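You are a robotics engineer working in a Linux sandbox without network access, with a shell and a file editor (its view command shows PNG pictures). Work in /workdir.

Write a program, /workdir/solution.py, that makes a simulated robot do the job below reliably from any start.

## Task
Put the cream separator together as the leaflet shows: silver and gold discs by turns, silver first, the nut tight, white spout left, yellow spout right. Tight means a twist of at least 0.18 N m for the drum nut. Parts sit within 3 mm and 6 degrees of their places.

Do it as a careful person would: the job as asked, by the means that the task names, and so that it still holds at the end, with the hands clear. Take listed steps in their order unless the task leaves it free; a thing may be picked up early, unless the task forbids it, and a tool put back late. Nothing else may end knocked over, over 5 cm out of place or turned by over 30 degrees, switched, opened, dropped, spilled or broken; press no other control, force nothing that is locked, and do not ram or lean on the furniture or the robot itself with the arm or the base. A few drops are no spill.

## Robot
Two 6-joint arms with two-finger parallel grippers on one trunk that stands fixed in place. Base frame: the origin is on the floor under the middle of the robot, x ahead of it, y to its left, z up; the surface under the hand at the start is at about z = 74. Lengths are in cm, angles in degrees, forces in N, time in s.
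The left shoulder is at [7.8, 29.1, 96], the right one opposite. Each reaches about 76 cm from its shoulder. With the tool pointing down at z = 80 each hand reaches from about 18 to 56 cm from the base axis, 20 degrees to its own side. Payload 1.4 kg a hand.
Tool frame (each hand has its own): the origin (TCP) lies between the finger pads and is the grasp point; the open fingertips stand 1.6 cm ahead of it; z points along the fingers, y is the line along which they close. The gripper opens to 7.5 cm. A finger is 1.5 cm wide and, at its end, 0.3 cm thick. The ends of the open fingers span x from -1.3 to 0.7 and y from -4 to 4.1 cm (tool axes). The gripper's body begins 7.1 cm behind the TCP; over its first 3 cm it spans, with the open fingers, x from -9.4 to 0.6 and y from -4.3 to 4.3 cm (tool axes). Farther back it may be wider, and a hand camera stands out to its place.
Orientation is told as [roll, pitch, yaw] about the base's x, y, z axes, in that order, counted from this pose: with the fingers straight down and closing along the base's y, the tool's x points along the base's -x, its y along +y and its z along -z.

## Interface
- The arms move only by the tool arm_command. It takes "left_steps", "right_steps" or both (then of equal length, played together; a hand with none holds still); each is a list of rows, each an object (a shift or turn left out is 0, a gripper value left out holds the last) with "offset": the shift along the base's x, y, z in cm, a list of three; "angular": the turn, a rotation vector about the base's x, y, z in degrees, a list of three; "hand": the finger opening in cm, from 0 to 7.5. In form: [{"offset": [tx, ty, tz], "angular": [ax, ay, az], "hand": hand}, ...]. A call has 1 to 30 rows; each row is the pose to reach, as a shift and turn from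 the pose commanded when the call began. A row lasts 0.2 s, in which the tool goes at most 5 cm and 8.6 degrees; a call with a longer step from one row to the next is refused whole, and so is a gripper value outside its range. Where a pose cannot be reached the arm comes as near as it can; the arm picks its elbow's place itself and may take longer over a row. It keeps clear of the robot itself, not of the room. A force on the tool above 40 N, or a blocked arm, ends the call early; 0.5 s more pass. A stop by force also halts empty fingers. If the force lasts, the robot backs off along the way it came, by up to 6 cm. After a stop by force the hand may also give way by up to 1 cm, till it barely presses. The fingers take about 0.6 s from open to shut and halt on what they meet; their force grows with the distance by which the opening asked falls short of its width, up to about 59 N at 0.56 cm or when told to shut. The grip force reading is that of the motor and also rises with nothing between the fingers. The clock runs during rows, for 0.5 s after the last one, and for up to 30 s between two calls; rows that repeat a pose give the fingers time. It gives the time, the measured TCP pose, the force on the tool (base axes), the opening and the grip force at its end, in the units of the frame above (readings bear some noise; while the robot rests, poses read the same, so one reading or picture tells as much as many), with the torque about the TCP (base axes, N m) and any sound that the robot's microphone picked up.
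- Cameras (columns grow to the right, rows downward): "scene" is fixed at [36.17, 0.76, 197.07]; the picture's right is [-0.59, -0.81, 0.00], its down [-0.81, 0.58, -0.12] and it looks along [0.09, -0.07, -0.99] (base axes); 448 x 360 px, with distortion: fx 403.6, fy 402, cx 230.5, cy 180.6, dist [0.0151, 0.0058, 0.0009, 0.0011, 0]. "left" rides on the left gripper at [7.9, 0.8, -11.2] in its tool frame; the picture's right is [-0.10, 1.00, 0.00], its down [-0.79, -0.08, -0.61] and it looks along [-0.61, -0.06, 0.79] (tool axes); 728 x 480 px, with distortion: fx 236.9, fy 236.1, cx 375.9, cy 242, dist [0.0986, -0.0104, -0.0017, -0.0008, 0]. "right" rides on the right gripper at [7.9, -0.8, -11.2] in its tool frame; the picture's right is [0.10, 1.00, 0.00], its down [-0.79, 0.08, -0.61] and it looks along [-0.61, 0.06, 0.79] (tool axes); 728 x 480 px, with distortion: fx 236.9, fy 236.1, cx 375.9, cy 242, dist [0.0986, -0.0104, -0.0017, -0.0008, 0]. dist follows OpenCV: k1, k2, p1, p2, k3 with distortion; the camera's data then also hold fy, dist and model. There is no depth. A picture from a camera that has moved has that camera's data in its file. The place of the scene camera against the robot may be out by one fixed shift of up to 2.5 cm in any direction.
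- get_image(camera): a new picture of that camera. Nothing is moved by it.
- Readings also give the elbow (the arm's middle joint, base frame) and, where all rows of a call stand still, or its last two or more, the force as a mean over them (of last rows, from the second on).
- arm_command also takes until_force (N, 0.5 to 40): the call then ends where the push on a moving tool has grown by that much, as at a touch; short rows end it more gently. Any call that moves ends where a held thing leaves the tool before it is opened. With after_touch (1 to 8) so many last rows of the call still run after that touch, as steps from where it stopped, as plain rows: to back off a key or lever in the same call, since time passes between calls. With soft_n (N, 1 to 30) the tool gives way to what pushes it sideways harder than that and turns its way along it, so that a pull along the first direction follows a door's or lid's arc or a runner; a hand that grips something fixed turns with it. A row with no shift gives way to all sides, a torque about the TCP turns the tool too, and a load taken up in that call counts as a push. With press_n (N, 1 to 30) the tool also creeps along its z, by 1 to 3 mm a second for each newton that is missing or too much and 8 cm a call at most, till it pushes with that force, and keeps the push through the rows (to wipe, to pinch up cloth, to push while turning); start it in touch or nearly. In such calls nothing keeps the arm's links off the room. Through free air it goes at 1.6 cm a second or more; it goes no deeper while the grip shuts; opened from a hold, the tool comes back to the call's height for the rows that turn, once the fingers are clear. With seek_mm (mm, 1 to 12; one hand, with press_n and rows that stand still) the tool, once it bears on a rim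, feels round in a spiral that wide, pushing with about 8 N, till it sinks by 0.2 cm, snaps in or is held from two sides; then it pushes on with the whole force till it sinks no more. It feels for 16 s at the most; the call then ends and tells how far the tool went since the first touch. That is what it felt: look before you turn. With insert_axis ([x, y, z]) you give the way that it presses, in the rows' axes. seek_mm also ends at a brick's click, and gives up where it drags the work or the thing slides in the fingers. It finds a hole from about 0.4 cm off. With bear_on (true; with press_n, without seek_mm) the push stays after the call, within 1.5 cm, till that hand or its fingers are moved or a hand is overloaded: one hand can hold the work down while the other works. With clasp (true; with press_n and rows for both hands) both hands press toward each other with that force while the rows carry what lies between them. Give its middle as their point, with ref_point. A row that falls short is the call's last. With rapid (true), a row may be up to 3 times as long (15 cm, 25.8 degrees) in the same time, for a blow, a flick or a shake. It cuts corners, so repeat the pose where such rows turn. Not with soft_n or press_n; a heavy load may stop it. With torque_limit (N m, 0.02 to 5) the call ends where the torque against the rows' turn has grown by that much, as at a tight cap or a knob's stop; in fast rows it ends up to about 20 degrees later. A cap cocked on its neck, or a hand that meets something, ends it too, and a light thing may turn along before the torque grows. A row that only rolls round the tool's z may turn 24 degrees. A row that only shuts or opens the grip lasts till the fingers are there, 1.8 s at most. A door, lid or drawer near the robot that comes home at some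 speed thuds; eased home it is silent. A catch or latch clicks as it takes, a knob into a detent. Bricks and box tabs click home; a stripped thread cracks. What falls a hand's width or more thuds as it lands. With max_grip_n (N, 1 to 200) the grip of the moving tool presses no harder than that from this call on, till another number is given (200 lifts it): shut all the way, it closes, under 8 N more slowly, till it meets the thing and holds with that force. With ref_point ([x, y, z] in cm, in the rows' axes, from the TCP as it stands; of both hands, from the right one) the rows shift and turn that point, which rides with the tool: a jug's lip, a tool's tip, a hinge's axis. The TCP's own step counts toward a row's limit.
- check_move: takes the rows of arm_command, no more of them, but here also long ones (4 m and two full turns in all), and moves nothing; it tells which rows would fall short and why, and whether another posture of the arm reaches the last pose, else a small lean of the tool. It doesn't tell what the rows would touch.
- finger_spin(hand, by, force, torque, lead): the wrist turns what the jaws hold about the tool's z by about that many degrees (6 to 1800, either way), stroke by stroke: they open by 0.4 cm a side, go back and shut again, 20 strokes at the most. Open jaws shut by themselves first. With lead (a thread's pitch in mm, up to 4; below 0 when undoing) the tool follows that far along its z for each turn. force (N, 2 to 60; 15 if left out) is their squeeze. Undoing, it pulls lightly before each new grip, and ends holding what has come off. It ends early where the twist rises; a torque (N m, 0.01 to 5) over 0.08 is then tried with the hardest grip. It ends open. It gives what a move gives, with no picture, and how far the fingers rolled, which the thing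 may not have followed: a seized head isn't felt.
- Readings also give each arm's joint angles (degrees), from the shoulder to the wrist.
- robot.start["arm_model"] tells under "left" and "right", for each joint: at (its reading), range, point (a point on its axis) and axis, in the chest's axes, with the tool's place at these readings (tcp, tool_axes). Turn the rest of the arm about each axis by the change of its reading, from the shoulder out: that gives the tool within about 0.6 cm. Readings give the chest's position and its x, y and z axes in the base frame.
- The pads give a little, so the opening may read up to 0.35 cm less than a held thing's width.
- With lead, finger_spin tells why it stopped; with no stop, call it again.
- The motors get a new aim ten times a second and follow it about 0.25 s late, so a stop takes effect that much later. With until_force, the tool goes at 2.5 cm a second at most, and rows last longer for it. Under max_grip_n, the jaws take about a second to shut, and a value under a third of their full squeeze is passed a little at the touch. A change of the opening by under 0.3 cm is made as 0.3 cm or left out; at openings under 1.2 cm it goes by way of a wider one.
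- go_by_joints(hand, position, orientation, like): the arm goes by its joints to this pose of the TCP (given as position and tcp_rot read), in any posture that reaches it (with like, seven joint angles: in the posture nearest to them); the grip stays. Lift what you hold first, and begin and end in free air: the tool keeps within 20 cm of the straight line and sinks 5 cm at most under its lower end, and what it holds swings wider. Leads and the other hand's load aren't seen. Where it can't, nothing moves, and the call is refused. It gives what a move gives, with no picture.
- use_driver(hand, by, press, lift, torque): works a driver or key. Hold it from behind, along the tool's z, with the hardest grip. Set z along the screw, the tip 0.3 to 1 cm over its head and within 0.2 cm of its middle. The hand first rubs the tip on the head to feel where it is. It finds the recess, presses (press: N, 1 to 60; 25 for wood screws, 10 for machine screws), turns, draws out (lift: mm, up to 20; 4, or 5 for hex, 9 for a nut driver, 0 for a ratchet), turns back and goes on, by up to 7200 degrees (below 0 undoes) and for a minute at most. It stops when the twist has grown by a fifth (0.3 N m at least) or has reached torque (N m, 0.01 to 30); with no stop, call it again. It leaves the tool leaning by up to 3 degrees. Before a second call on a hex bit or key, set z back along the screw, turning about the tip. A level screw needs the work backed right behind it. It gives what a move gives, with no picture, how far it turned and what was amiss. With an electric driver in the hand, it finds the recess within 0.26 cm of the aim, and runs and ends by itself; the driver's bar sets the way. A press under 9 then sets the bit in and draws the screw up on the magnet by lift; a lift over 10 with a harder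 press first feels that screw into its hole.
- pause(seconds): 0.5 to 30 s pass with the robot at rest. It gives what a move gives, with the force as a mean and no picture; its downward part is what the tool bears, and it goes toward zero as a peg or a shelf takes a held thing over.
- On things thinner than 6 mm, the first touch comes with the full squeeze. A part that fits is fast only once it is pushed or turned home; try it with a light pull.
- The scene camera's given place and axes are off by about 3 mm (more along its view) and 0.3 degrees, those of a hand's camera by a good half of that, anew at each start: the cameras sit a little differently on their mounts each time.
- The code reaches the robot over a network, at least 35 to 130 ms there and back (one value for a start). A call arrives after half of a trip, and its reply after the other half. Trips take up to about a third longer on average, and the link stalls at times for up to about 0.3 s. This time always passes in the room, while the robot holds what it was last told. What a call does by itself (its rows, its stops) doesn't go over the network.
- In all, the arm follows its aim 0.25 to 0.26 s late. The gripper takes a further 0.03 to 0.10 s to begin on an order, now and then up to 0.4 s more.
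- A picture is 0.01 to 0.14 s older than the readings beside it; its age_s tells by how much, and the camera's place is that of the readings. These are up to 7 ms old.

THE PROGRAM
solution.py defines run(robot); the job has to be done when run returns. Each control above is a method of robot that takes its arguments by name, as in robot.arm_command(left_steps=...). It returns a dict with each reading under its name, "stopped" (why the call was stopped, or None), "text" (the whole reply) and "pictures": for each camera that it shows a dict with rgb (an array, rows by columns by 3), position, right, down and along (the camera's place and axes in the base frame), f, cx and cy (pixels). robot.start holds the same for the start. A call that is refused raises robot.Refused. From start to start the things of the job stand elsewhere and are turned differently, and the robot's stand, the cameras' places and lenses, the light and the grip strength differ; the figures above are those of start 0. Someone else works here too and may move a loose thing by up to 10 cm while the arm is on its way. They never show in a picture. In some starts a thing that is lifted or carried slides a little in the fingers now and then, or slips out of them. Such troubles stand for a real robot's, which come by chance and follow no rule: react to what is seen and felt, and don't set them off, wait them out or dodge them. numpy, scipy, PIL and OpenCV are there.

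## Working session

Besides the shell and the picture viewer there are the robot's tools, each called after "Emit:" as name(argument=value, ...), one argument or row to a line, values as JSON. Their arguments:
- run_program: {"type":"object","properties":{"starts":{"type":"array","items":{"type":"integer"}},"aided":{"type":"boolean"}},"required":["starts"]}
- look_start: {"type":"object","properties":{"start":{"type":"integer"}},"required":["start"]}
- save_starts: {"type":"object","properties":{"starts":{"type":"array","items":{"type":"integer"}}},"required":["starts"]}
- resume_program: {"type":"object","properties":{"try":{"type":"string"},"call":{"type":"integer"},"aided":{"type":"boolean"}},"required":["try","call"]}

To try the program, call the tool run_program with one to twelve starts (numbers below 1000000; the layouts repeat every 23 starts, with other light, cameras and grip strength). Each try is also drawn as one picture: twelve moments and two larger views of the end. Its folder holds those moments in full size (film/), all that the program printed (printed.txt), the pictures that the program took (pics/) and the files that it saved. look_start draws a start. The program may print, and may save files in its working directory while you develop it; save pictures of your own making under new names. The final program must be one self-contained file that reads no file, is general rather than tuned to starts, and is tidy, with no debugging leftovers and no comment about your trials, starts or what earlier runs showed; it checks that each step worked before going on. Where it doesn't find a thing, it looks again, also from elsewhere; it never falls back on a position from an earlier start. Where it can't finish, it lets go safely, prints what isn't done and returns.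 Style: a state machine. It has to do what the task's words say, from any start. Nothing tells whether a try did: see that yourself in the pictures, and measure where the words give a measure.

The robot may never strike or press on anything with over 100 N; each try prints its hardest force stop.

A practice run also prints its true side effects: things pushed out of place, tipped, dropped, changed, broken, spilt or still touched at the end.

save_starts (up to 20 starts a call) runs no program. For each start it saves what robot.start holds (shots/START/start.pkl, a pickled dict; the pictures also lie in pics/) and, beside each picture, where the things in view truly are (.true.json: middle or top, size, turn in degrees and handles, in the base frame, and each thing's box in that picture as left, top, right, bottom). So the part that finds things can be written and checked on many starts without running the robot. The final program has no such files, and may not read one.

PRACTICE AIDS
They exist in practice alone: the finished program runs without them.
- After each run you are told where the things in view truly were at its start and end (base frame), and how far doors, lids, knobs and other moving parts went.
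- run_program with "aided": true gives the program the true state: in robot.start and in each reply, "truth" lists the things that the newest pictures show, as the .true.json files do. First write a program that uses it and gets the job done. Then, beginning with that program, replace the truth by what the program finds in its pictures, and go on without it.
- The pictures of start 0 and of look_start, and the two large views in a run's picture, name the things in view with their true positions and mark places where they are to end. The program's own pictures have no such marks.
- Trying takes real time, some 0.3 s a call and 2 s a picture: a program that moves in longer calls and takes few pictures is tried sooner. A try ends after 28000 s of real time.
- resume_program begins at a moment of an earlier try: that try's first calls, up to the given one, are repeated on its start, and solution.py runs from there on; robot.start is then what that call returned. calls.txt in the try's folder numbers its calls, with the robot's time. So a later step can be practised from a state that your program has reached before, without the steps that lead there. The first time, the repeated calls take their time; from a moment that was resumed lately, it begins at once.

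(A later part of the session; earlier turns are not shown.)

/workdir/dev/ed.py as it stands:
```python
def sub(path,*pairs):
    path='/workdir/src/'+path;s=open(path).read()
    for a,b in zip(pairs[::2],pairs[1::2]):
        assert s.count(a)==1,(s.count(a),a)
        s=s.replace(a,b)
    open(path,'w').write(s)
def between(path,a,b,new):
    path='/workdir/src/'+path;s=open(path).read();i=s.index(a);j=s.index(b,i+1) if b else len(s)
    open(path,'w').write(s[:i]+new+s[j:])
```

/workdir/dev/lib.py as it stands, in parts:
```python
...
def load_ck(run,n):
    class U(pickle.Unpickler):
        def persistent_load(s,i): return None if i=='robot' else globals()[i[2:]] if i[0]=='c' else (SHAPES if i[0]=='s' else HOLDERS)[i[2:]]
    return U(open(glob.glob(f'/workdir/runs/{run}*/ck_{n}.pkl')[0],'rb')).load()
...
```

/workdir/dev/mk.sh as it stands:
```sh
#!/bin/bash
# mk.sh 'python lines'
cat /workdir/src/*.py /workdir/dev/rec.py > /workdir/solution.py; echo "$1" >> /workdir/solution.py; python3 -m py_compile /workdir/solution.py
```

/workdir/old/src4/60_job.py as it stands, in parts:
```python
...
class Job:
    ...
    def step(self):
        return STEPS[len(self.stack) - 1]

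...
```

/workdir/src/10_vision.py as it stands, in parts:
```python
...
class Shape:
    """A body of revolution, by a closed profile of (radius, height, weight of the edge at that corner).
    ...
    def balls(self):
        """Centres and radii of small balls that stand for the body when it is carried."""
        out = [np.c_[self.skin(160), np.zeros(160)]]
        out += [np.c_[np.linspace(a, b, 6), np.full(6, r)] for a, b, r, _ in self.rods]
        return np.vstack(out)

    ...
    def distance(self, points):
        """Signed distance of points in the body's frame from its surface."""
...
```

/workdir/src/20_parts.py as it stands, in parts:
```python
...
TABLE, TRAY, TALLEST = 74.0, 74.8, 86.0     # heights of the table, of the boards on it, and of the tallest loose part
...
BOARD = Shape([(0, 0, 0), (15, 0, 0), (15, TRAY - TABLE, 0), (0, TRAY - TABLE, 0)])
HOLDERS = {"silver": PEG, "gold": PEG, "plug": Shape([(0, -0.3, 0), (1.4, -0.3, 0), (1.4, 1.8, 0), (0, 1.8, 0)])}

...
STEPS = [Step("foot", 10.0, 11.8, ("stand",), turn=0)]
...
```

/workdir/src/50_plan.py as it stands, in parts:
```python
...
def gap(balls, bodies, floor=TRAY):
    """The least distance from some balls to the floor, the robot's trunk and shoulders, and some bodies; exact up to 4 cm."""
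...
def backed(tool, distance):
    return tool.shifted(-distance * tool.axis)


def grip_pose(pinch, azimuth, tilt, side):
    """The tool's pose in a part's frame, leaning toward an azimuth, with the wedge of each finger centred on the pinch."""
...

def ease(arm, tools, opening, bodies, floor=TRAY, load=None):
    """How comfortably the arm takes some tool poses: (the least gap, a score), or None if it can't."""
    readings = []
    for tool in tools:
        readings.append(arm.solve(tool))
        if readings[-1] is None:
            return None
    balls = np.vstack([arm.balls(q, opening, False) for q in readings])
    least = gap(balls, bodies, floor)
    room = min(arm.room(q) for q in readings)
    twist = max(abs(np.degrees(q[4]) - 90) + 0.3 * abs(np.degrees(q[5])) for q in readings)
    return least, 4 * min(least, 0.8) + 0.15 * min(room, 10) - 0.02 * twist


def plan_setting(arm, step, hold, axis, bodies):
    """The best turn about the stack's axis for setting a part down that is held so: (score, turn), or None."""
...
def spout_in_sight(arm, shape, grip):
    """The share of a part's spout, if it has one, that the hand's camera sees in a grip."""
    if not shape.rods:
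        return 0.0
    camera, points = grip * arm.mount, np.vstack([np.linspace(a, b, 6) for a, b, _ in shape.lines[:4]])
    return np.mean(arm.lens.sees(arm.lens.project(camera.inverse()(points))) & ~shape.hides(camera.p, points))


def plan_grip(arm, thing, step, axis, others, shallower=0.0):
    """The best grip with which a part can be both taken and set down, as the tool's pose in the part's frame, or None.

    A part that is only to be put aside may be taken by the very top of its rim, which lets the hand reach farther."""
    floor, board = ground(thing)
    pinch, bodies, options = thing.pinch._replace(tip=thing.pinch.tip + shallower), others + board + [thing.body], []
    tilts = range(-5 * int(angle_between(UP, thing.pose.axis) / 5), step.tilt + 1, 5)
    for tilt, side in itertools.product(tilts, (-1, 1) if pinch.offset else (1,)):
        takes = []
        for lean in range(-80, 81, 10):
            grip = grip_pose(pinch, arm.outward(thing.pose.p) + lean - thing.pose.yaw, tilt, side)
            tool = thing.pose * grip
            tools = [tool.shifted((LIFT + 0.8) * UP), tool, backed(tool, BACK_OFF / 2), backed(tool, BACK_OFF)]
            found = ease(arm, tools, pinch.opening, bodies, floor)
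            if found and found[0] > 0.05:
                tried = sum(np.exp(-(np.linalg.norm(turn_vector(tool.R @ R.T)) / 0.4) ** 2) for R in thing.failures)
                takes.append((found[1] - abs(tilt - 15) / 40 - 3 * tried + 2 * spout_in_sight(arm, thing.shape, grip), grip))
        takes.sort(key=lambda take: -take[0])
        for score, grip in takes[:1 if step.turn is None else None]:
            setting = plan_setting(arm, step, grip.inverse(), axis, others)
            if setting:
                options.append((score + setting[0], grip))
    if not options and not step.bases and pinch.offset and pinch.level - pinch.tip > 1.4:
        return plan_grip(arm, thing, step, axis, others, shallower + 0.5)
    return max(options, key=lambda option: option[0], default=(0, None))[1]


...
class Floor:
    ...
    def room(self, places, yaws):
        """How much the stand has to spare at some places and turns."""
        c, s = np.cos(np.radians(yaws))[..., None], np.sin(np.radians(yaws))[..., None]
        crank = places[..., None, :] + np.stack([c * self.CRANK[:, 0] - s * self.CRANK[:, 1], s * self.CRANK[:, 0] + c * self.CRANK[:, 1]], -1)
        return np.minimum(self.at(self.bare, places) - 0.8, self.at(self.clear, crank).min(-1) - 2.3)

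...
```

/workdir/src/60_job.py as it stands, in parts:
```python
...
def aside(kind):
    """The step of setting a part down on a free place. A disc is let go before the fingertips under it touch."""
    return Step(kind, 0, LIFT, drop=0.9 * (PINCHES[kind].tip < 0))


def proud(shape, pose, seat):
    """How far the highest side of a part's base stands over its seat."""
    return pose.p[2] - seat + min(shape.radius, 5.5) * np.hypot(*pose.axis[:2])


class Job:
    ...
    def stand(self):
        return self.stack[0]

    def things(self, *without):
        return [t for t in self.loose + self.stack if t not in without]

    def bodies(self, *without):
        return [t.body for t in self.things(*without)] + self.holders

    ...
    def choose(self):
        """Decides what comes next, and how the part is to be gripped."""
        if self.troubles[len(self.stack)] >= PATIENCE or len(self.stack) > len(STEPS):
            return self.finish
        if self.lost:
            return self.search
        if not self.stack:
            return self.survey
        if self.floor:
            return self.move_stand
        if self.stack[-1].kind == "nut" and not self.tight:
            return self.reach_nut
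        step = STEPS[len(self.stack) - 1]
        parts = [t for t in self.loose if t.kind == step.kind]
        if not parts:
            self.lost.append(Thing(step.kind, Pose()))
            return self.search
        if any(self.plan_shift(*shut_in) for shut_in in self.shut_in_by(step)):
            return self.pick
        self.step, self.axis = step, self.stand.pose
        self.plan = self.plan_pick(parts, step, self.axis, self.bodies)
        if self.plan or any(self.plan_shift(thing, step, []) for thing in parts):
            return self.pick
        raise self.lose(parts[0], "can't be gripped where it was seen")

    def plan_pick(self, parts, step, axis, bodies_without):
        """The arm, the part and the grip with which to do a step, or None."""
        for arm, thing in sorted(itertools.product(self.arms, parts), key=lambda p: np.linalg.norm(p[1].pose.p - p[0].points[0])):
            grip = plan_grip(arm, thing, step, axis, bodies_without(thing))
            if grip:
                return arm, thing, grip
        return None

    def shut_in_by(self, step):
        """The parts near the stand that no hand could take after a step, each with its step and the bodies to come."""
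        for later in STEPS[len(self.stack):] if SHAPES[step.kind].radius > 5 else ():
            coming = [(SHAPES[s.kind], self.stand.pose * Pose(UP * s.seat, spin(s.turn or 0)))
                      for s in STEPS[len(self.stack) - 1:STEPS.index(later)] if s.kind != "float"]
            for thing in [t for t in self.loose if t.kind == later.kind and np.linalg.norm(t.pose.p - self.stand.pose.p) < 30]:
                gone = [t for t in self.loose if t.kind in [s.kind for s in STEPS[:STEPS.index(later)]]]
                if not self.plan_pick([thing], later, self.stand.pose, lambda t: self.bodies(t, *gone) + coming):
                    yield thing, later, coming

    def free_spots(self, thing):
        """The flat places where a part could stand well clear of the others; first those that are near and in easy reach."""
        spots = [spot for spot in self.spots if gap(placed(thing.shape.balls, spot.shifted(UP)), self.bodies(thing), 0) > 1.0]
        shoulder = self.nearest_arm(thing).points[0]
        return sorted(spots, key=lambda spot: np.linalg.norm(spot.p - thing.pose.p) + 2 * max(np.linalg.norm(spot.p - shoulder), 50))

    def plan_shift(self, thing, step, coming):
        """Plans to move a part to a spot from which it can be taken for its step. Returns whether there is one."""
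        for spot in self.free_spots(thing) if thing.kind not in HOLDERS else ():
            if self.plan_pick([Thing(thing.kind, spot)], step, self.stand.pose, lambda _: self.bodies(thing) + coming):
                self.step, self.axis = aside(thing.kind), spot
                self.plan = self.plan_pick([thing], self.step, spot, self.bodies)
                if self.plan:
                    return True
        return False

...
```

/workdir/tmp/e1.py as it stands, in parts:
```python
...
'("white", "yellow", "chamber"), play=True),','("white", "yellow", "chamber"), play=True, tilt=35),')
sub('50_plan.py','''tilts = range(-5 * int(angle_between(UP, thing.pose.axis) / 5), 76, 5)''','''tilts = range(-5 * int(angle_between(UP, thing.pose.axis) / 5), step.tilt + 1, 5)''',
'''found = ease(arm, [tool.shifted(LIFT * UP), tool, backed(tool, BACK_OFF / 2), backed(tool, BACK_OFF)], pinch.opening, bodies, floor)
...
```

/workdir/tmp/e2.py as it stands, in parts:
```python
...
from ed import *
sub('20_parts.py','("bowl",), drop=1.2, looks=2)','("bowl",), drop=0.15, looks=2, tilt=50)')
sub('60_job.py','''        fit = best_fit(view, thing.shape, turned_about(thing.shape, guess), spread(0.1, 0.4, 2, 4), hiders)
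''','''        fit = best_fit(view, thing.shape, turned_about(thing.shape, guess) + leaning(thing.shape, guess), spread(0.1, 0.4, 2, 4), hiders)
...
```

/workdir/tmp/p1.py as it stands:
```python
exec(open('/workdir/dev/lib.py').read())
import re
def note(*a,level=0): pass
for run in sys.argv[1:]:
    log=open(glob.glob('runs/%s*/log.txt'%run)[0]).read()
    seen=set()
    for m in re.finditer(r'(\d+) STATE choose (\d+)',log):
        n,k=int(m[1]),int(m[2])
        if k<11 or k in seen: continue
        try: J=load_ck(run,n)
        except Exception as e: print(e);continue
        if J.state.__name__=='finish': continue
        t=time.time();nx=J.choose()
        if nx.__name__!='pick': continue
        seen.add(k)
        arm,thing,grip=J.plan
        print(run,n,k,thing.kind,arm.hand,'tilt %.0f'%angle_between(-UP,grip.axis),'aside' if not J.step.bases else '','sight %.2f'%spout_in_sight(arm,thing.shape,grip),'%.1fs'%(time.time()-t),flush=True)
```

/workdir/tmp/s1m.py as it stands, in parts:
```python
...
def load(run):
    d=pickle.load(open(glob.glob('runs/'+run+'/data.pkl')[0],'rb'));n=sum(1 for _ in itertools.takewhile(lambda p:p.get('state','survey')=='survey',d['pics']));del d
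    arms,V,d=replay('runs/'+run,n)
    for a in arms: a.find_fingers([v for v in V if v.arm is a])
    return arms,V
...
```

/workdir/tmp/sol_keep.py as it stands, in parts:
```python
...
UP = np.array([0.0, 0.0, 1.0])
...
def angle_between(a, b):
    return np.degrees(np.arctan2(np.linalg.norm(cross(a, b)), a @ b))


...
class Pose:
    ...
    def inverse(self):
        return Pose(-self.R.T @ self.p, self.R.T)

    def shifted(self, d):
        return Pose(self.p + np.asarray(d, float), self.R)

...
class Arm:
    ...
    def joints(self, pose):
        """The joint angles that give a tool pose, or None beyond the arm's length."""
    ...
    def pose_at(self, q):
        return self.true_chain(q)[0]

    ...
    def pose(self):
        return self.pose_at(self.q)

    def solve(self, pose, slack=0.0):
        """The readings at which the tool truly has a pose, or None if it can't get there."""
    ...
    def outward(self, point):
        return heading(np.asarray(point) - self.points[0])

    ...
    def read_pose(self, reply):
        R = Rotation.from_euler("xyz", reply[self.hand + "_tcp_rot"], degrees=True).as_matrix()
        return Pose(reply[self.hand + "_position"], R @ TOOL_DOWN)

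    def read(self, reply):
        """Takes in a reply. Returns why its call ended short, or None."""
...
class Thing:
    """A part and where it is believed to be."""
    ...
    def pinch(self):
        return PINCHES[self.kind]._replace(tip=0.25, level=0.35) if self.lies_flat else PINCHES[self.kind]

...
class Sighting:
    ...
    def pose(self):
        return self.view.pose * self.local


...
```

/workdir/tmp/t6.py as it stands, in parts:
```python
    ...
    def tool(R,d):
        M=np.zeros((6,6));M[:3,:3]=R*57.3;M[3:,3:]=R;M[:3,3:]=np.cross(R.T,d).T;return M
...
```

```bash
cd /workdir; export OMP_NUM_THREADS=1; cat > tmp/c1.py <<'EOF'
exec(open('/workdir/dev/lib.py').read())
import re
def note(*a,level=0): pass
# modelled gaps between the hand and the other things at the end of each call while picking
for f in sorted(sum([glob.glob('runs/%s*/data.pkl'%r) for r in sys.argv[1:]],[])):
    run=f.split('/')[1];d=pickle.load(open(f,'rb'));log=open(f[:-8]+'log.txt').read()
    S=[(int(m[1]),m[2],int(m[3])) for m in re.finditer(r'(\d+) STATE (\w+) (\d+)',log)]
    for (a,s,n),(b,_,_) in zip(S,S[1:]):
        if s!='pick': continue
        J=load_ck(run,a)
        if not J.plan or len(J.plan)!=3 or not isinstance(J.plan[1],Thing): continue
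        arm,thing,grip=J.plan;best=(9,)
        for c in range(a,b):
            name,k,r=d['log'][c]
            if name!='arm_command' or arm.hand+'_steps' not in k: continue
            B=arm.balls(arm.joints(arm.read_pose(r)),r[arm.hand+'_grip_width'],False)
            for t in J.things(thing):
                g=t.shape.distance(t.pose.inverse()(B[:,:3]))-B[:,3];i=g.argmin()
                if g[i]<best[0]: best=(g[i],c+1,t.kind,t in J.stack,i,(arm.pose_at(arm.joints(arm.read_pose(r))).inverse()(B[i,:3])).round(1),t.pose.inverse()(B[i,:3]).round(1))
        if best[0]<1.0 and (best[3] or best[0]<0.3): print(run,thing.kind,'tilt %.0f'%angle_between(-UP,grip.axis),'gap %.2f'%best[0],*best[1:],'end',b)
EOF
python3 tmp/c1.py 047 > tmp/c1a.txt & python3 tmp/c1.py 046 > tmp/c1b.txt; wait; cat tmp/c1a.txt tmp/c1b.txt
```

```text
047_start17 float tilt 25 gap 0.22 825 plug False 39 [-4.4 -3.3 -8.6] [-0.2  2.4 12.8] end 828
047_start31 float tilt 15 gap 0.10 785 yellow True 41 [-4.4  3.3 -8.6] [16.  -0.7  3.1] end 793
047_start33 float tilt 30 gap 0.09 806 yellow True 43 [-7.8  0.  -8.6] [15.5 -2.2  2.4] end 807
047_start34 float tilt 30 gap 0.04 874 yellow True 35 [-8.4  1.9 -5.4] [13.2 -2.   0.1] end 875
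047_start53 float tilt 35 gap 0.18 759 plug False 39 [-4.4 -3.3 -8.6] [-2.2  1.6 12.5] end 762
047_start59 float tilt 15 gap -0.05 772 yellow True 41 [-4.4  3.3 -8.6] [16.1  0.1  0.7] end 778
046_start28 float tilt 30 gap 0.30 807 yellow True 17 [-8.4 -1.9 -5.4] [14.6  1.3 -0.1] end 808
046_start35 float tilt 15 gap -0.04 803 yellow True 38 [-1.   3.3 -8.6] [15.7  0.4 -0.2] end 804
046_start52 float tilt 40 gap -0.81 796 yellow True 17 [-8.4 -1.9 -5.4] [14.3 -0.1  0.8] end 797
```

```bash
cd /workdir; export OMP_NUM_THREADS=1; cat > tmp/e3.py <<'EOF'
import sys; sys.path.insert(0,'/workdir/dev')
from ed import *
sub('20_parts.py','''HOLDERS = {''','''SPOUT_ROOM = Shape([(0, 0, 0), (0.01, 0, 0), (0, 0.01, 0)], rods=[((7, 0, 1.55), (13, 0, 1.55), 2.4, 0)])    # a spout, with a margin
HOLDERS = {''')
sub('50_plan.py','''def ease(arm, tools, opening, bodies, floor=TRAY, load=None):
    """How comfortably the arm takes some tool poses: (the least gap, a score), or None if it can't."""''','''def ease(arm, tools, opening, bodies, floor=TRAY, shunned=()):
    """How comfortably the arm takes some tool poses: (the least gap, a score), or None if it can't.

    It has to come near some bodies; those that are shunned are given a wider berth."""''',
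'''    least = gap(balls, bodies, floor)
''','''    berth = gap(balls, shunned, 0) if shunned else np.inf
    least = min(berth, gap(balls, bodies, floor))
''',
'''4 * min(least, 0.8) + 0.15''','''4 * min(least, 0.8) + 2.5 * min(berth, 1.3) + 0.15''',
'''    pinch, bodies, options = thing.pinch._replace(tip=thing.pinch.tip + shallower), others + board + [thing.body], []''',
'''    pinch, options = thing.pinch._replace(tip=thing.pinch.tip + shallower), []''',
'''found = ease(arm, tools, pinch.opening, bodies, floor)
            if found and found[0] > 0.05:''','''found = ease(arm, tools, pinch.opening, board + [thing.body], floor, others)
            if found and found[0] > 0.05:''')
sub('60_job.py','''for s in STEPS[len(self.stack) - 1:STEPS.index(later)] if s.kind != "float"]
''','''for s in STEPS[len(self.stack) - 1:STEPS.index(later)] if s.kind != "float"]
            coming += [(SPOUT_ROOM, pose) for shape, pose in coming if shape.rods]
''')
EOF
python3 tmp/e3.py; sed -i 's/if k<11 or k in seen/if k<1 or k in seen or 3<k<9/' tmp/p1.py; python3 - <<'EOF'
s=open('/workdir/tmp/p1.py').read()
s=s.replace("""'sight %.2f'%spout_in_sight(arm,thing.shape,grip),""","""'gap %.2f berth %.2f'%(gap(B,[thing.body]),gap(B,J.bodies(thing),0)),""").replace("        print(run,n,k,","        tool=thing.pose*grip;B=np.vstack([arm.balls(arm.solve(x),thing.pinch.opening,False) for x in (tool,tool.shifted(3.6*UP),backed(tool,3),backed(tool,6))])\n        print(run[4:],n,k,")
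open('/workdir/tmp/p1.py','w').write(s)
EOF
for r in 047_start17 047_start31 047_start33 047_start34 047_start59 047_start53; do timeout 550 python3 tmp/p1.py $r > tmp/p1_$r.txt 2>&1 & done; wait; cat tmp/p1_047*.txt
```

```text
start17 178 1 foot left tilt 15  gap 1.45 berth 4.63 5.7s
start17 239 2 silver left tilt 20  gap 0.71 berth 1.67 4.7s
start17 268 3 gold left tilt 20  gap 0.73 berth 2.10 4.5s
start17 424 9 gold left tilt 20  gap 0.63 berth 2.72 4.9s
start17 451 10 silver left tilt 20  gap 0.63 berth 1.68 4.7s
start17 478 11 neck left tilt 25  gap 1.06 berth 1.66 4.1s
start17 510 12 hood left tilt 25  gap 0.47 berth 3.00 5.1s
start17 544 13 nut left tilt 25  gap 0.35 berth 1.86 3.9s
start17 720 14 white right tilt 25  gap 0.86 berth 2.19 29.5s
start17 759 15 yellow right tilt 15  gap 1.09 berth 2.97 19.4s
start17 790 16 chamber right tilt 35  gap 0.92 berth 16.06 16.3s
start17 817 17 float right tilt 25  gap 0.29 berth 0.23 4.5s
start17 846 18 bowl right tilt 25  gap 1.16 berth 16.07 6.2s
start17 873 19 plug right tilt 35  gap 1.31 berth 1.45 1.6s
start31 154 1 foot left tilt 20  gap 1.47 berth 4.44 5.3s
start31 193 2 silver left tilt 25  gap 0.66 berth 1.70 4.8s
start31 220 3 gold left tilt 25  gap 0.72 berth 2.72 4.3s
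start31 380 9 gold left tilt 25  gap 0.55 berth 2.72 5.0s
start31 407 10 silver left tilt 35  gap 0.53 berth 2.64 2.5s
start31 433 11 neck left tilt 25  gap 1.06 berth 3.71 4.7s
start31 465 12 hood left tilt 30  gap 0.46 berth 10.63 5.3s
start31 500 13 nut left tilt 25  gap 0.35 berth 5.17 4.2s
start31 682 14 white right tilt 0  gap 0.70 berth 9.78 27.9s
start31 721 15 yellow right tilt 15  gap 1.09 berth 2.30 18.9s
start31 757 16 chamber right tilt 45  gap 0.90 berth 16.07 13.0s
start31 782 17 float right tilt 25  gap 0.29 berth 0.40 5.2s
start31 813 18 bowl right tilt 45 aside gap 1.07 berth 16.03 12.8s
start31 892 19 plug right tilt 35  gap 1.31 berth 5.39 1.6s
start33 198 1 foot left tilt 15  gap 1.45 berth 6.75 8.3s
start33 229 2 silver left tilt 25  gap 0.69 berth 1.74 6.0s
start33 258 3 gold left tilt 20  gap 0.74 berth 2.72 6.1s
start33 421 9 gold left tilt 15  gap 0.63 berth 2.71 6.7s
start33 446 10 silver left tilt 15  gap 0.53 berth 2.57 5.0s
start33 471 11 neck left tilt 20  gap 1.07 berth 1.49 4.9s
start33 502 12 hood left tilt 20  gap 0.46 berth 15.99 6.2s
start33 535 13 nut left tilt 15  gap 0.42 berth 2.35 4.6s
start33 703 14 float right tilt 10 aside gap 0.30 berth 1.36 26.0s
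start33 738 15 float right tilt 10 aside gap 0.30 berth 1.36 15.2s
start33 769 16 chamber right tilt 35  gap 0.92 berth 16.06 12.3s
start33 794 17 float right tilt 30  gap 0.28 berth 0.16 3.4s
start33 828 18 bowl right tilt 30  gap 1.17 berth 16.00 5.6s
start33 855 19 plug right tilt 35  gap 1.31 berth 2.25 2.6s
start34 220 1 foot left tilt 20  gap 1.46 berth 8.25 6.2s
start34 253 2 silver left tilt 25  gap 0.69 berth 1.72 4.5s
start34 280 3 gold left tilt 25  gap 0.72 berth 2.72 4.4s
start34 445 9 gold left tilt 25  gap 0.65 berth 2.72 4.1s
start34 470 10 silver left tilt 40  gap 0.61 berth 1.69 2.1s
start34 495 11 neck left tilt 30  gap 1.04 berth 4.02 4.4s
start34 525 12 hood left tilt 30  gap 0.45 berth 14.84 4.7s
start34 559 13 nut left tilt 20 aside gap -0.06 berth 2.98 11.3s
start34 761 14 white right tilt 20  gap 0.87 berth 2.99 24.3s
start34 805 15 yellow right tilt 15  gap 1.09 berth 2.72 17.0s
start34 837 16 chamber right tilt 45  gap 0.90 berth 6.94 11.7s
start34 864 17 float right tilt 45  gap 0.26 berth 1.76 4.4s
start34 893 18 bowl right tilt 65 aside gap 0.46 berth 16.31 8.9s
start34 949 19 plug right tilt 35  gap 1.31 berth 6.06 3.3s
start53 152 1 foot left tilt 25  gap 1.03 berth 2.58 4.4s
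start53 189 2 silver left tilt 30  gap 0.67 berth 1.63 5.1s
start53 216 3 gold left tilt 30  gap 0.68 berth 2.72 5.0s
start53 372 9 gold left tilt 30  gap 0.63 berth 2.72 4.7s
start53 397 10 silver left tilt 35  gap 0.64 berth 2.35 2.7s
start53 421 11 neck left tilt 30  gap 1.04 berth 2.23 4.8s
start53 452 12 hood left tilt 30  gap 0.46 berth 15.89 5.0s
start53 486 13 nut left tilt 30  gap 0.31 berth 1.48 4.5s
start53 659 14 float right tilt 5 aside gap 0.30 berth 1.39 29.1s
start53 695 15 float right tilt 0 aside gap 0.30 berth 1.49 17.6s
start53 726 16 chamber right tilt 40  gap 0.92 berth 2.61 13.3s
start53 751 17 float right tilt 35  gap 0.27 berth 0.07 4.1s
start53 781 18 bowl right tilt 50 aside gap 0.99 berth 16.08 13.6s
start53 838 19 plug right tilt 35  gap 1.31 berth 4.42 1.5s
start59 134 1 foot left tilt 25  gap 1.48 berth 9.87 6.4s
start59 166 2 silver left tilt 30  gap 0.70 berth 1.67 5.0s
start59 193 3 gold left tilt 30  gap 0.72 berth 2.60 4.7s
start59 354 9 gold left tilt 30  gap 0.65 berth 2.72 4.8s
start59 379 10 silver left tilt 35  gap 0.61 berth 1.56 2.5s
start59 405 11 neck left tilt 30  gap 1.04 berth 1.44 4.5s
start59 443 12 hood left tilt 35  gap 0.45 berth 10.16 4.2s
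start59 477 13 nut left tilt 30  gap 0.35 berth 1.29 4.5s
start59 667 14 white right tilt 10  gap 0.87 berth 8.27 27.0s
start59 710 15 yellow right tilt 15  gap 1.09 berth 2.74 17.2s
start59 742 16 chamber right tilt 60  gap 0.61 berth 3.10 10.2s
start59 767 17 float right tilt 40  gap 0.26 berth 0.64 5.1s
start59 800 18 bowl right tilt 50 aside gap 0.99 berth 16.02 13.0s
start59 861 19 plug right tilt 35  gap 1.31 berth 5.01 3.2s
```

```bash
cd /workdir; export OMP_NUM_THREADS=1; cat > tmp/p2.py <<'EOF'
exec(open('/workdir/dev/lib.py').read())
def note(*a,level=0): pass
for run,n0,n in (('047_start31',721,782),('047_start59',710,767)):
  for c in (n0,n):
    J=load_ck(run,c);thing=[t for t in J.loose if t.kind=='float'][0];arm=J.right;print(run,c,thing.pose.p,J.stand.pose.p,J.stand.pose.yaw,[ (t.kind,t.pose.p,t.pose.yaw) for t in J.stack if t.kind=='yellow'])
    if c==n0: continue
    for tilt in range(5,76,10):
        o=[]
        for lean in range(-80,81,10):
            grip=grip_pose(thing.pinch,arm.outward(thing.pose.p)+lean-thing.pose.yaw,tilt,1);tool=thing.pose*grip
            Q=[arm.solve(x) for x in (tool,tool.shifted(3.6*UP),backed(tool,3),backed(tool,6))]
            if any(q is None for q in Q): continue
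            B=np.vstack([arm.balls(q,4,False) for q in Q]);o.append((round(float(gap(B,J.bodies(thing),0)),2),lean,round(float(gap(B,[thing.body])),2),round(min(arm.room(q) for q in Q))))
        if o: print(tilt,max(o),plan_setting(arm,STEPS[16],grip.inverse(),J.stand.pose,J.bodies(thing)))
EOF
python3 tmp/p2.py
```

```text
047_start31 721 [ 36.45 -27.82  74.95] [37.95 -8.68 74.23] 1.5031991794482154 []
047_start31 782 [ 36.45 -27.82  74.95] [37.81 -8.72 74.23] 1.5031991794482154 [('yellow', array([37.84, -8.69, 90.13]), np.float64(-89.00281349105683))]
5 (0.12, -10, 0.3, 42) None
15 (0.19, -20, 0.3, 41) (np.float64(7.8404587968445725), np.int64(310))
25 (0.4, 80, 0.29, 22) (np.float64(7.899279982955903), np.int64(310))
35 (0.19, 10, 0.19, 16) (np.float64(7.911843140781948), np.int64(310))
45 (0.48, 40, 0.26, 19) (np.float64(7.923751737206029), np.int64(310))
55 (0.38, 40, 0.15, 13) (np.float64(7.909295464471074), np.int64(310))
65 (0.7, 40, -2.62, 9) (np.float64(7.830913848531605), np.int64(310))
75 (0.46, 40, -5.35, 3) (np.float64(5.257195841374425), np.int64(310))
047_start59 710 [ 36.52 -27.61  74.82] [38.98 -8.46 74.06] -1.3998043846566357 []
047_start59 767 [ 36.52 -27.61  74.82] [38.96 -8.62 74.06] -1.3998043846566357 [('yellow', array([39.01, -8.63, 89.96]), np.float64(-91.34823455418353))]
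5 (0.1, -10, 0.3, 43) None
15 (0.11, -30, 0.3, 41) (np.float64(7.819885293323428), np.int64(300))
25 (0.34, 70, 0.28, 30) (np.float64(7.916158388277266), np.int64(300))
35 (-0.0, -20, 0.2, 18) (np.float64(7.883582557924845), np.int64(300))
45 (0.38, 30, 0.25, 13) (np.float64(7.849086691367805), np.int64(300))
55 (0.1, 40, 0.04, 15) (np.float64(7.814699513909544), np.int64(300))
65 (0.35, 40, -2.73, 10) (np.float64(7.710250359936991), np.int64(300))
75 (0.43, -50, -5.42, 4) (np.float64(5.083316269685445), np.int64(300))
```

```bash
cd /workdir; export OMP_NUM_THREADS=1; cat > tmp/p3.py <<'EOF'
exec(open('/workdir/dev/lib.py').read())
def note(*a,level=0): pass
for run,c in (('047_start31',682),('047_start31',721),('047_start59',710)):
    J=load_ck(run,c);step=STEPS[len(J.stack)-1];print(run,c,step.kind,[(t.kind,t.pose.p) for t in J.loose],[s.p for s in J.spots])
    for th,later,coming in J.shut_in_by(step):
        print(' shut in',th.kind,[s.p for s in J.free_spots(th)],J.plan_shift(th,later,coming))
        for spot in J.free_spots(th):
            print(spot.p,bool(J.plan_pick([Thing(th.kind, spot)], later, J.stand.pose, lambda _: J.bodies(th) + coming)),bool(J.plan_pick([th],aside(th.kind),spot,J.bodies)))
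EOF
python3 tmp/p3.py
```

```text
047_start31 682 white [('yellow', array([ 49.51, -28.97,  74.83])), ('chamber', array([ 68.74, -30.64,  74.53])), ('float', array([ 36.45, -27.82,  74.95])), ('bowl', array([ 63.14, -57.13,  74.78])), ('white', array([ 40.59, -52.39,  74.95])), ('plug', array([ 38.29, -35.74,  74.96]))] [array([54.24, -9.57, 74.06]), array([36.99, 21.82, 75.01]), array([ 49.51, -28.97,  74.83]), array([ 68.74, -30.64,  74.53]), array([ 63.14, -57.13,  74.78]), array([ 40.59, -52.39,  74.95]), array([34.95, 10.34, 75.01]), array([47.13, 13.43, 74.8 ])]
047_start31 721 yellow [('yellow', array([ 49.51, -28.97,  74.83])), ('chamber', array([ 68.74, -30.64,  74.53])), ('float', array([ 36.45, -27.82,  74.95])), ('bowl', array([ 63.14, -57.13,  74.78])), ('plug', array([ 38.29, -35.74,  74.96]))] [array([54.24, -9.57, 74.06]), array([36.99, 21.82, 75.01]), array([ 49.51, -28.97,  74.83]), array([ 68.74, -30.64,  74.53]), array([ 63.14, -57.13,  74.78]), array([ 40.59, -52.39,  74.95]), array([34.95, 10.34, 75.01]), array([47.13, 13.43, 74.8 ])]
047_start59 710 yellow [('chamber', array([ 71.42, -38.62,  74.48])), ('yellow', array([ 49.53, -29.33,  74.77])), ('float', array([ 36.52, -27.61,  74.82])), ('bowl', array([ 63.54, -57.64,  74.78])), ('plug', array([ 37.95, -35.63,  74.83]))] [array([52.06, -4.08, 74.02]), array([ 49.53, -29.33,  74.77]), array([ 63.54, -57.64,  74.78]), array([ 39.85, -50.82,  74.82]), array([41.86, 14.58, 74.82]), array([53.16, 10.98, 74.74])]
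```

```bash
cd /workdir; export OMP_NUM_THREADS=1; cat > tmp/e4.py <<'EOF'
import sys; sys.path.insert(0,'/workdir/dev')
from ed import *
sub('60_job.py','''        self.plan = self.plan_pick(parts, step, self.axis, self.bodies)
        if self.plan or any(self.plan_shift(thing, step, []) for thing in parts):''','''        margins = spout_rooms(t.body for t in self.stack[1:])
        self.plan = margins and self.plan_pick(parts, step, self.axis, margins) or self.plan_pick(parts, step, self.axis)
        if self.plan or any(self.plan_shift(thing, step) for thing in parts):''',
'''    def plan_pick(self, parts, step, axis, bodies_without):
        """The arm, the part and the grip with which to do a step, or None."""''','''    def plan_pick(self, parts, step, axis, coming=(), gone=()):
        """The arm, the part and the grip with which to do a step, or None; some bodies may be yet to come, some things gone."""''',
'''grip = plan_grip(arm, thing, step, axis, bodies_without(thing))''','''grip = plan_grip(arm, thing, step, axis, self.bodies(thing, *gone) + list(coming))''',
'''            coming += [(SPOUT_ROOM, pose) for shape, pose in coming if shape.rods]
''','''            coming += spout_rooms(coming)
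''',
'''self.stand.pose, lambda t: self.bodies(t, *gone) + coming):''','''self.stand.pose, coming, gone):''',
'''def plan_shift(self, thing, step, coming):''','''def plan_shift(self, thing, step, coming=()):''',
'''self.stand.pose, lambda _: self.bodies(thing) + coming):''','''self.stand.pose, coming, [thing]):''',
'''self.plan_pick([thing], self.step, spot, self.bodies)''','''self.plan_pick([thing], self.step, spot)''',
'''def proud(''','''def spout_rooms(bodies):
    """The spaces that a hand had better keep out of, round the spouts of some bodies."""
    return [(SPOUT_ROOM, pose) for shape, pose in bodies if shape.rods]


def proud(''')
EOF
python3 tmp/e4.py; sed -i 's/if k<1 or k in seen or 3<k<9/if k<14 or k in seen/' tmp/p1.py; for r in 047_start17 047_start31 047_start33 047_start59 046_start52 046_start35; do timeout 550 python3 tmp/p1.py $r > tmp/p1_$r.txt 2>&1 & done; wait; for r in 047_start17 047_start31 047_start33 047_start59 046_start52 046_start35; do cat tmp/p1_$r.txt; done; grep -n "nut" runs/047_start34/log.txt | head -12
```

```text
start17 720 14 white right tilt 25  gap 0.86 berth 2.19 31.5s
start17 759 15 yellow right tilt 15  gap 1.09 berth 2.97 21.4s
start17 790 16 chamber right tilt 35  gap 0.92 berth 16.06 16.4s
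start17 817 17 float right tilt 25  gap 0.29 berth 0.23 4.3s
start17 846 18 bowl right tilt 25  gap 1.16 berth 16.07 5.3s
start17 873 19 plug right tilt 35  gap 1.31 berth 1.45 2.1s
start31 682 14 white right tilt 0  gap 0.70 berth 9.78 29.7s
start31 721 15 yellow right tilt 15  gap 1.09 berth 2.30 20.2s
start31 757 16 chamber right tilt 45  gap 0.90 berth 16.07 13.2s
start31 782 17 float right tilt 45  gap 0.26 berth 0.48 4.4s
start31 813 18 bowl right tilt 45 aside gap 1.07 berth 16.03 11.9s
start31 892 19 plug right tilt 35  gap 1.31 berth 5.39 1.7s
start33 703 14 float right tilt 10 aside gap 0.30 berth 1.36 27.8s
start33 738 15 float right tilt 10 aside gap 0.30 berth 1.36 16.4s
start33 769 16 chamber right tilt 35  gap 0.92 berth 16.06 12.5s
start33 794 17 float right tilt 30  gap 0.28 berth 0.16 8.5s
start33 828 18 bowl right tilt 30  gap 1.17 berth 16.00 5.3s
start33 855 19 plug right tilt 35  gap 1.31 berth 2.25 3.1s
start59 667 14 white right tilt 10  gap 0.87 berth 8.27 28.0s
start59 710 15 yellow right tilt 15  gap 1.09 berth 2.74 19.1s
start59 742 16 chamber right tilt 60  gap 0.61 berth 3.10 10.5s
start59 767 17 float right tilt 45  gap 0.25 berth 0.38 4.2s
start59 800 18 bowl right tilt 50 aside gap 0.99 berth 16.02 13.2s
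start59 861 19 plug right tilt 35  gap 1.31 berth 5.01 2.8s
start52 695 14 float right tilt 10 aside gap 0.30 berth 1.91 31.3s
start52 730 15 float right tilt 10 aside gap 0.30 berth 1.72 19.0s
start52 760 16 chamber right tilt 35  gap 0.92 berth 16.17 14.3s
start52 784 17 float right tilt 55  gap 0.15 berth 0.95 9.3s
start52 819 18 bowl right tilt 50 aside gap 0.99 berth 16.14 7.9s
start52 872 19 plug right tilt 35  gap 1.31 berth 2.40 1.1s
start35 701 14 float right tilt 15 aside gap 0.30 berth 1.77 26.9s
start35 738 15 float right tilt 15 aside gap 0.30 berth 1.77 16.8s
start35 769 16 chamber right tilt 45  gap 0.90 berth 16.14 13.1s
start35 793 17 float right tilt 10  gap 0.30 berth 0.58 9.7s
start35 823 18 bowl right tilt 70 aside gap 0.35 berth 16.41 9.0s
start35 878 19 plug right tilt 35  gap 1.31 berth 6.75 2.6s
1:51 found 20 [('chamber', [69.0, -28.0, 74.6], 0), ('neck', [39.9, 28.6, 74.9], 1), ('stand', [58.7, -5.9, 74.0], 0), ('yellow', [50.8, -29.8, 74.8], 0), ('float', [35.7, -26.8, 74.8], 0), ('gold', [48.7, 26.9, 76.1], 0), ('gold', [38.1, 43.3, 76.2], 1), ('silver', [47.7, 35.6, 76.1], 0), ('silver', [57.3, 27.8, 76.1], 0), ('gold', [46.8, 44.2, 76.2], 0), ('gold', [56.4, 36.5, 76.1], 0), ('silver', [55.4, 45.2, 76.1], 0), ('silver', [65.5, 27.2, 76.0], 0), ('bowl', [72.3, -49.6, 74.7], 8), ('white', [47.0, -51.9, 74.8], 0), ('foot', [40.3, 10.9, 74.8], 0), ('hood', [50.6, 16.1, 74.7], 0), ('silver', [66.5, 18.2, 76.0], 0), ('nut', [34.3, 36.2, 74.7], 29), ('plug', [39.1, -35.9, 74.8], 0)]
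477:559 pick nut left [34.28 36.25 74.73] tilt 20.00 ASIDE
478:563   seen nut [ 0.2   0.21 -0.08] m 0.75 lean 29.2
479:566   seen nut [ 0.1  -0.14 -0.03] m 0.70 lean 30.4
501:587 pick nut left [39.92 28.56 74.93] tilt 25.00 
502:591   seen nut [ 0.22 -0.08 -0.13] m 0.69 lean 0.5
503:593   seen nut [ 0.03 -0.19 -0.12] m 0.71 lean 0.5
519:609 placed nut [ 0.   -0.01  0.01] lean 0.9 off 0.0 m 0.70 w 48
521:609 STATE reach_nut 14 pic 129
524:615   nut [ 0.01  0.05 18.93] 0.73
527:617   nut [ 0.01  0.04 19.05] 0.78
531:624   nut [ 0.01  0.04 19.06] 0.78
```

```bash
cd /workdir; dev/mk.sh ''
```

```text
(no output)
```

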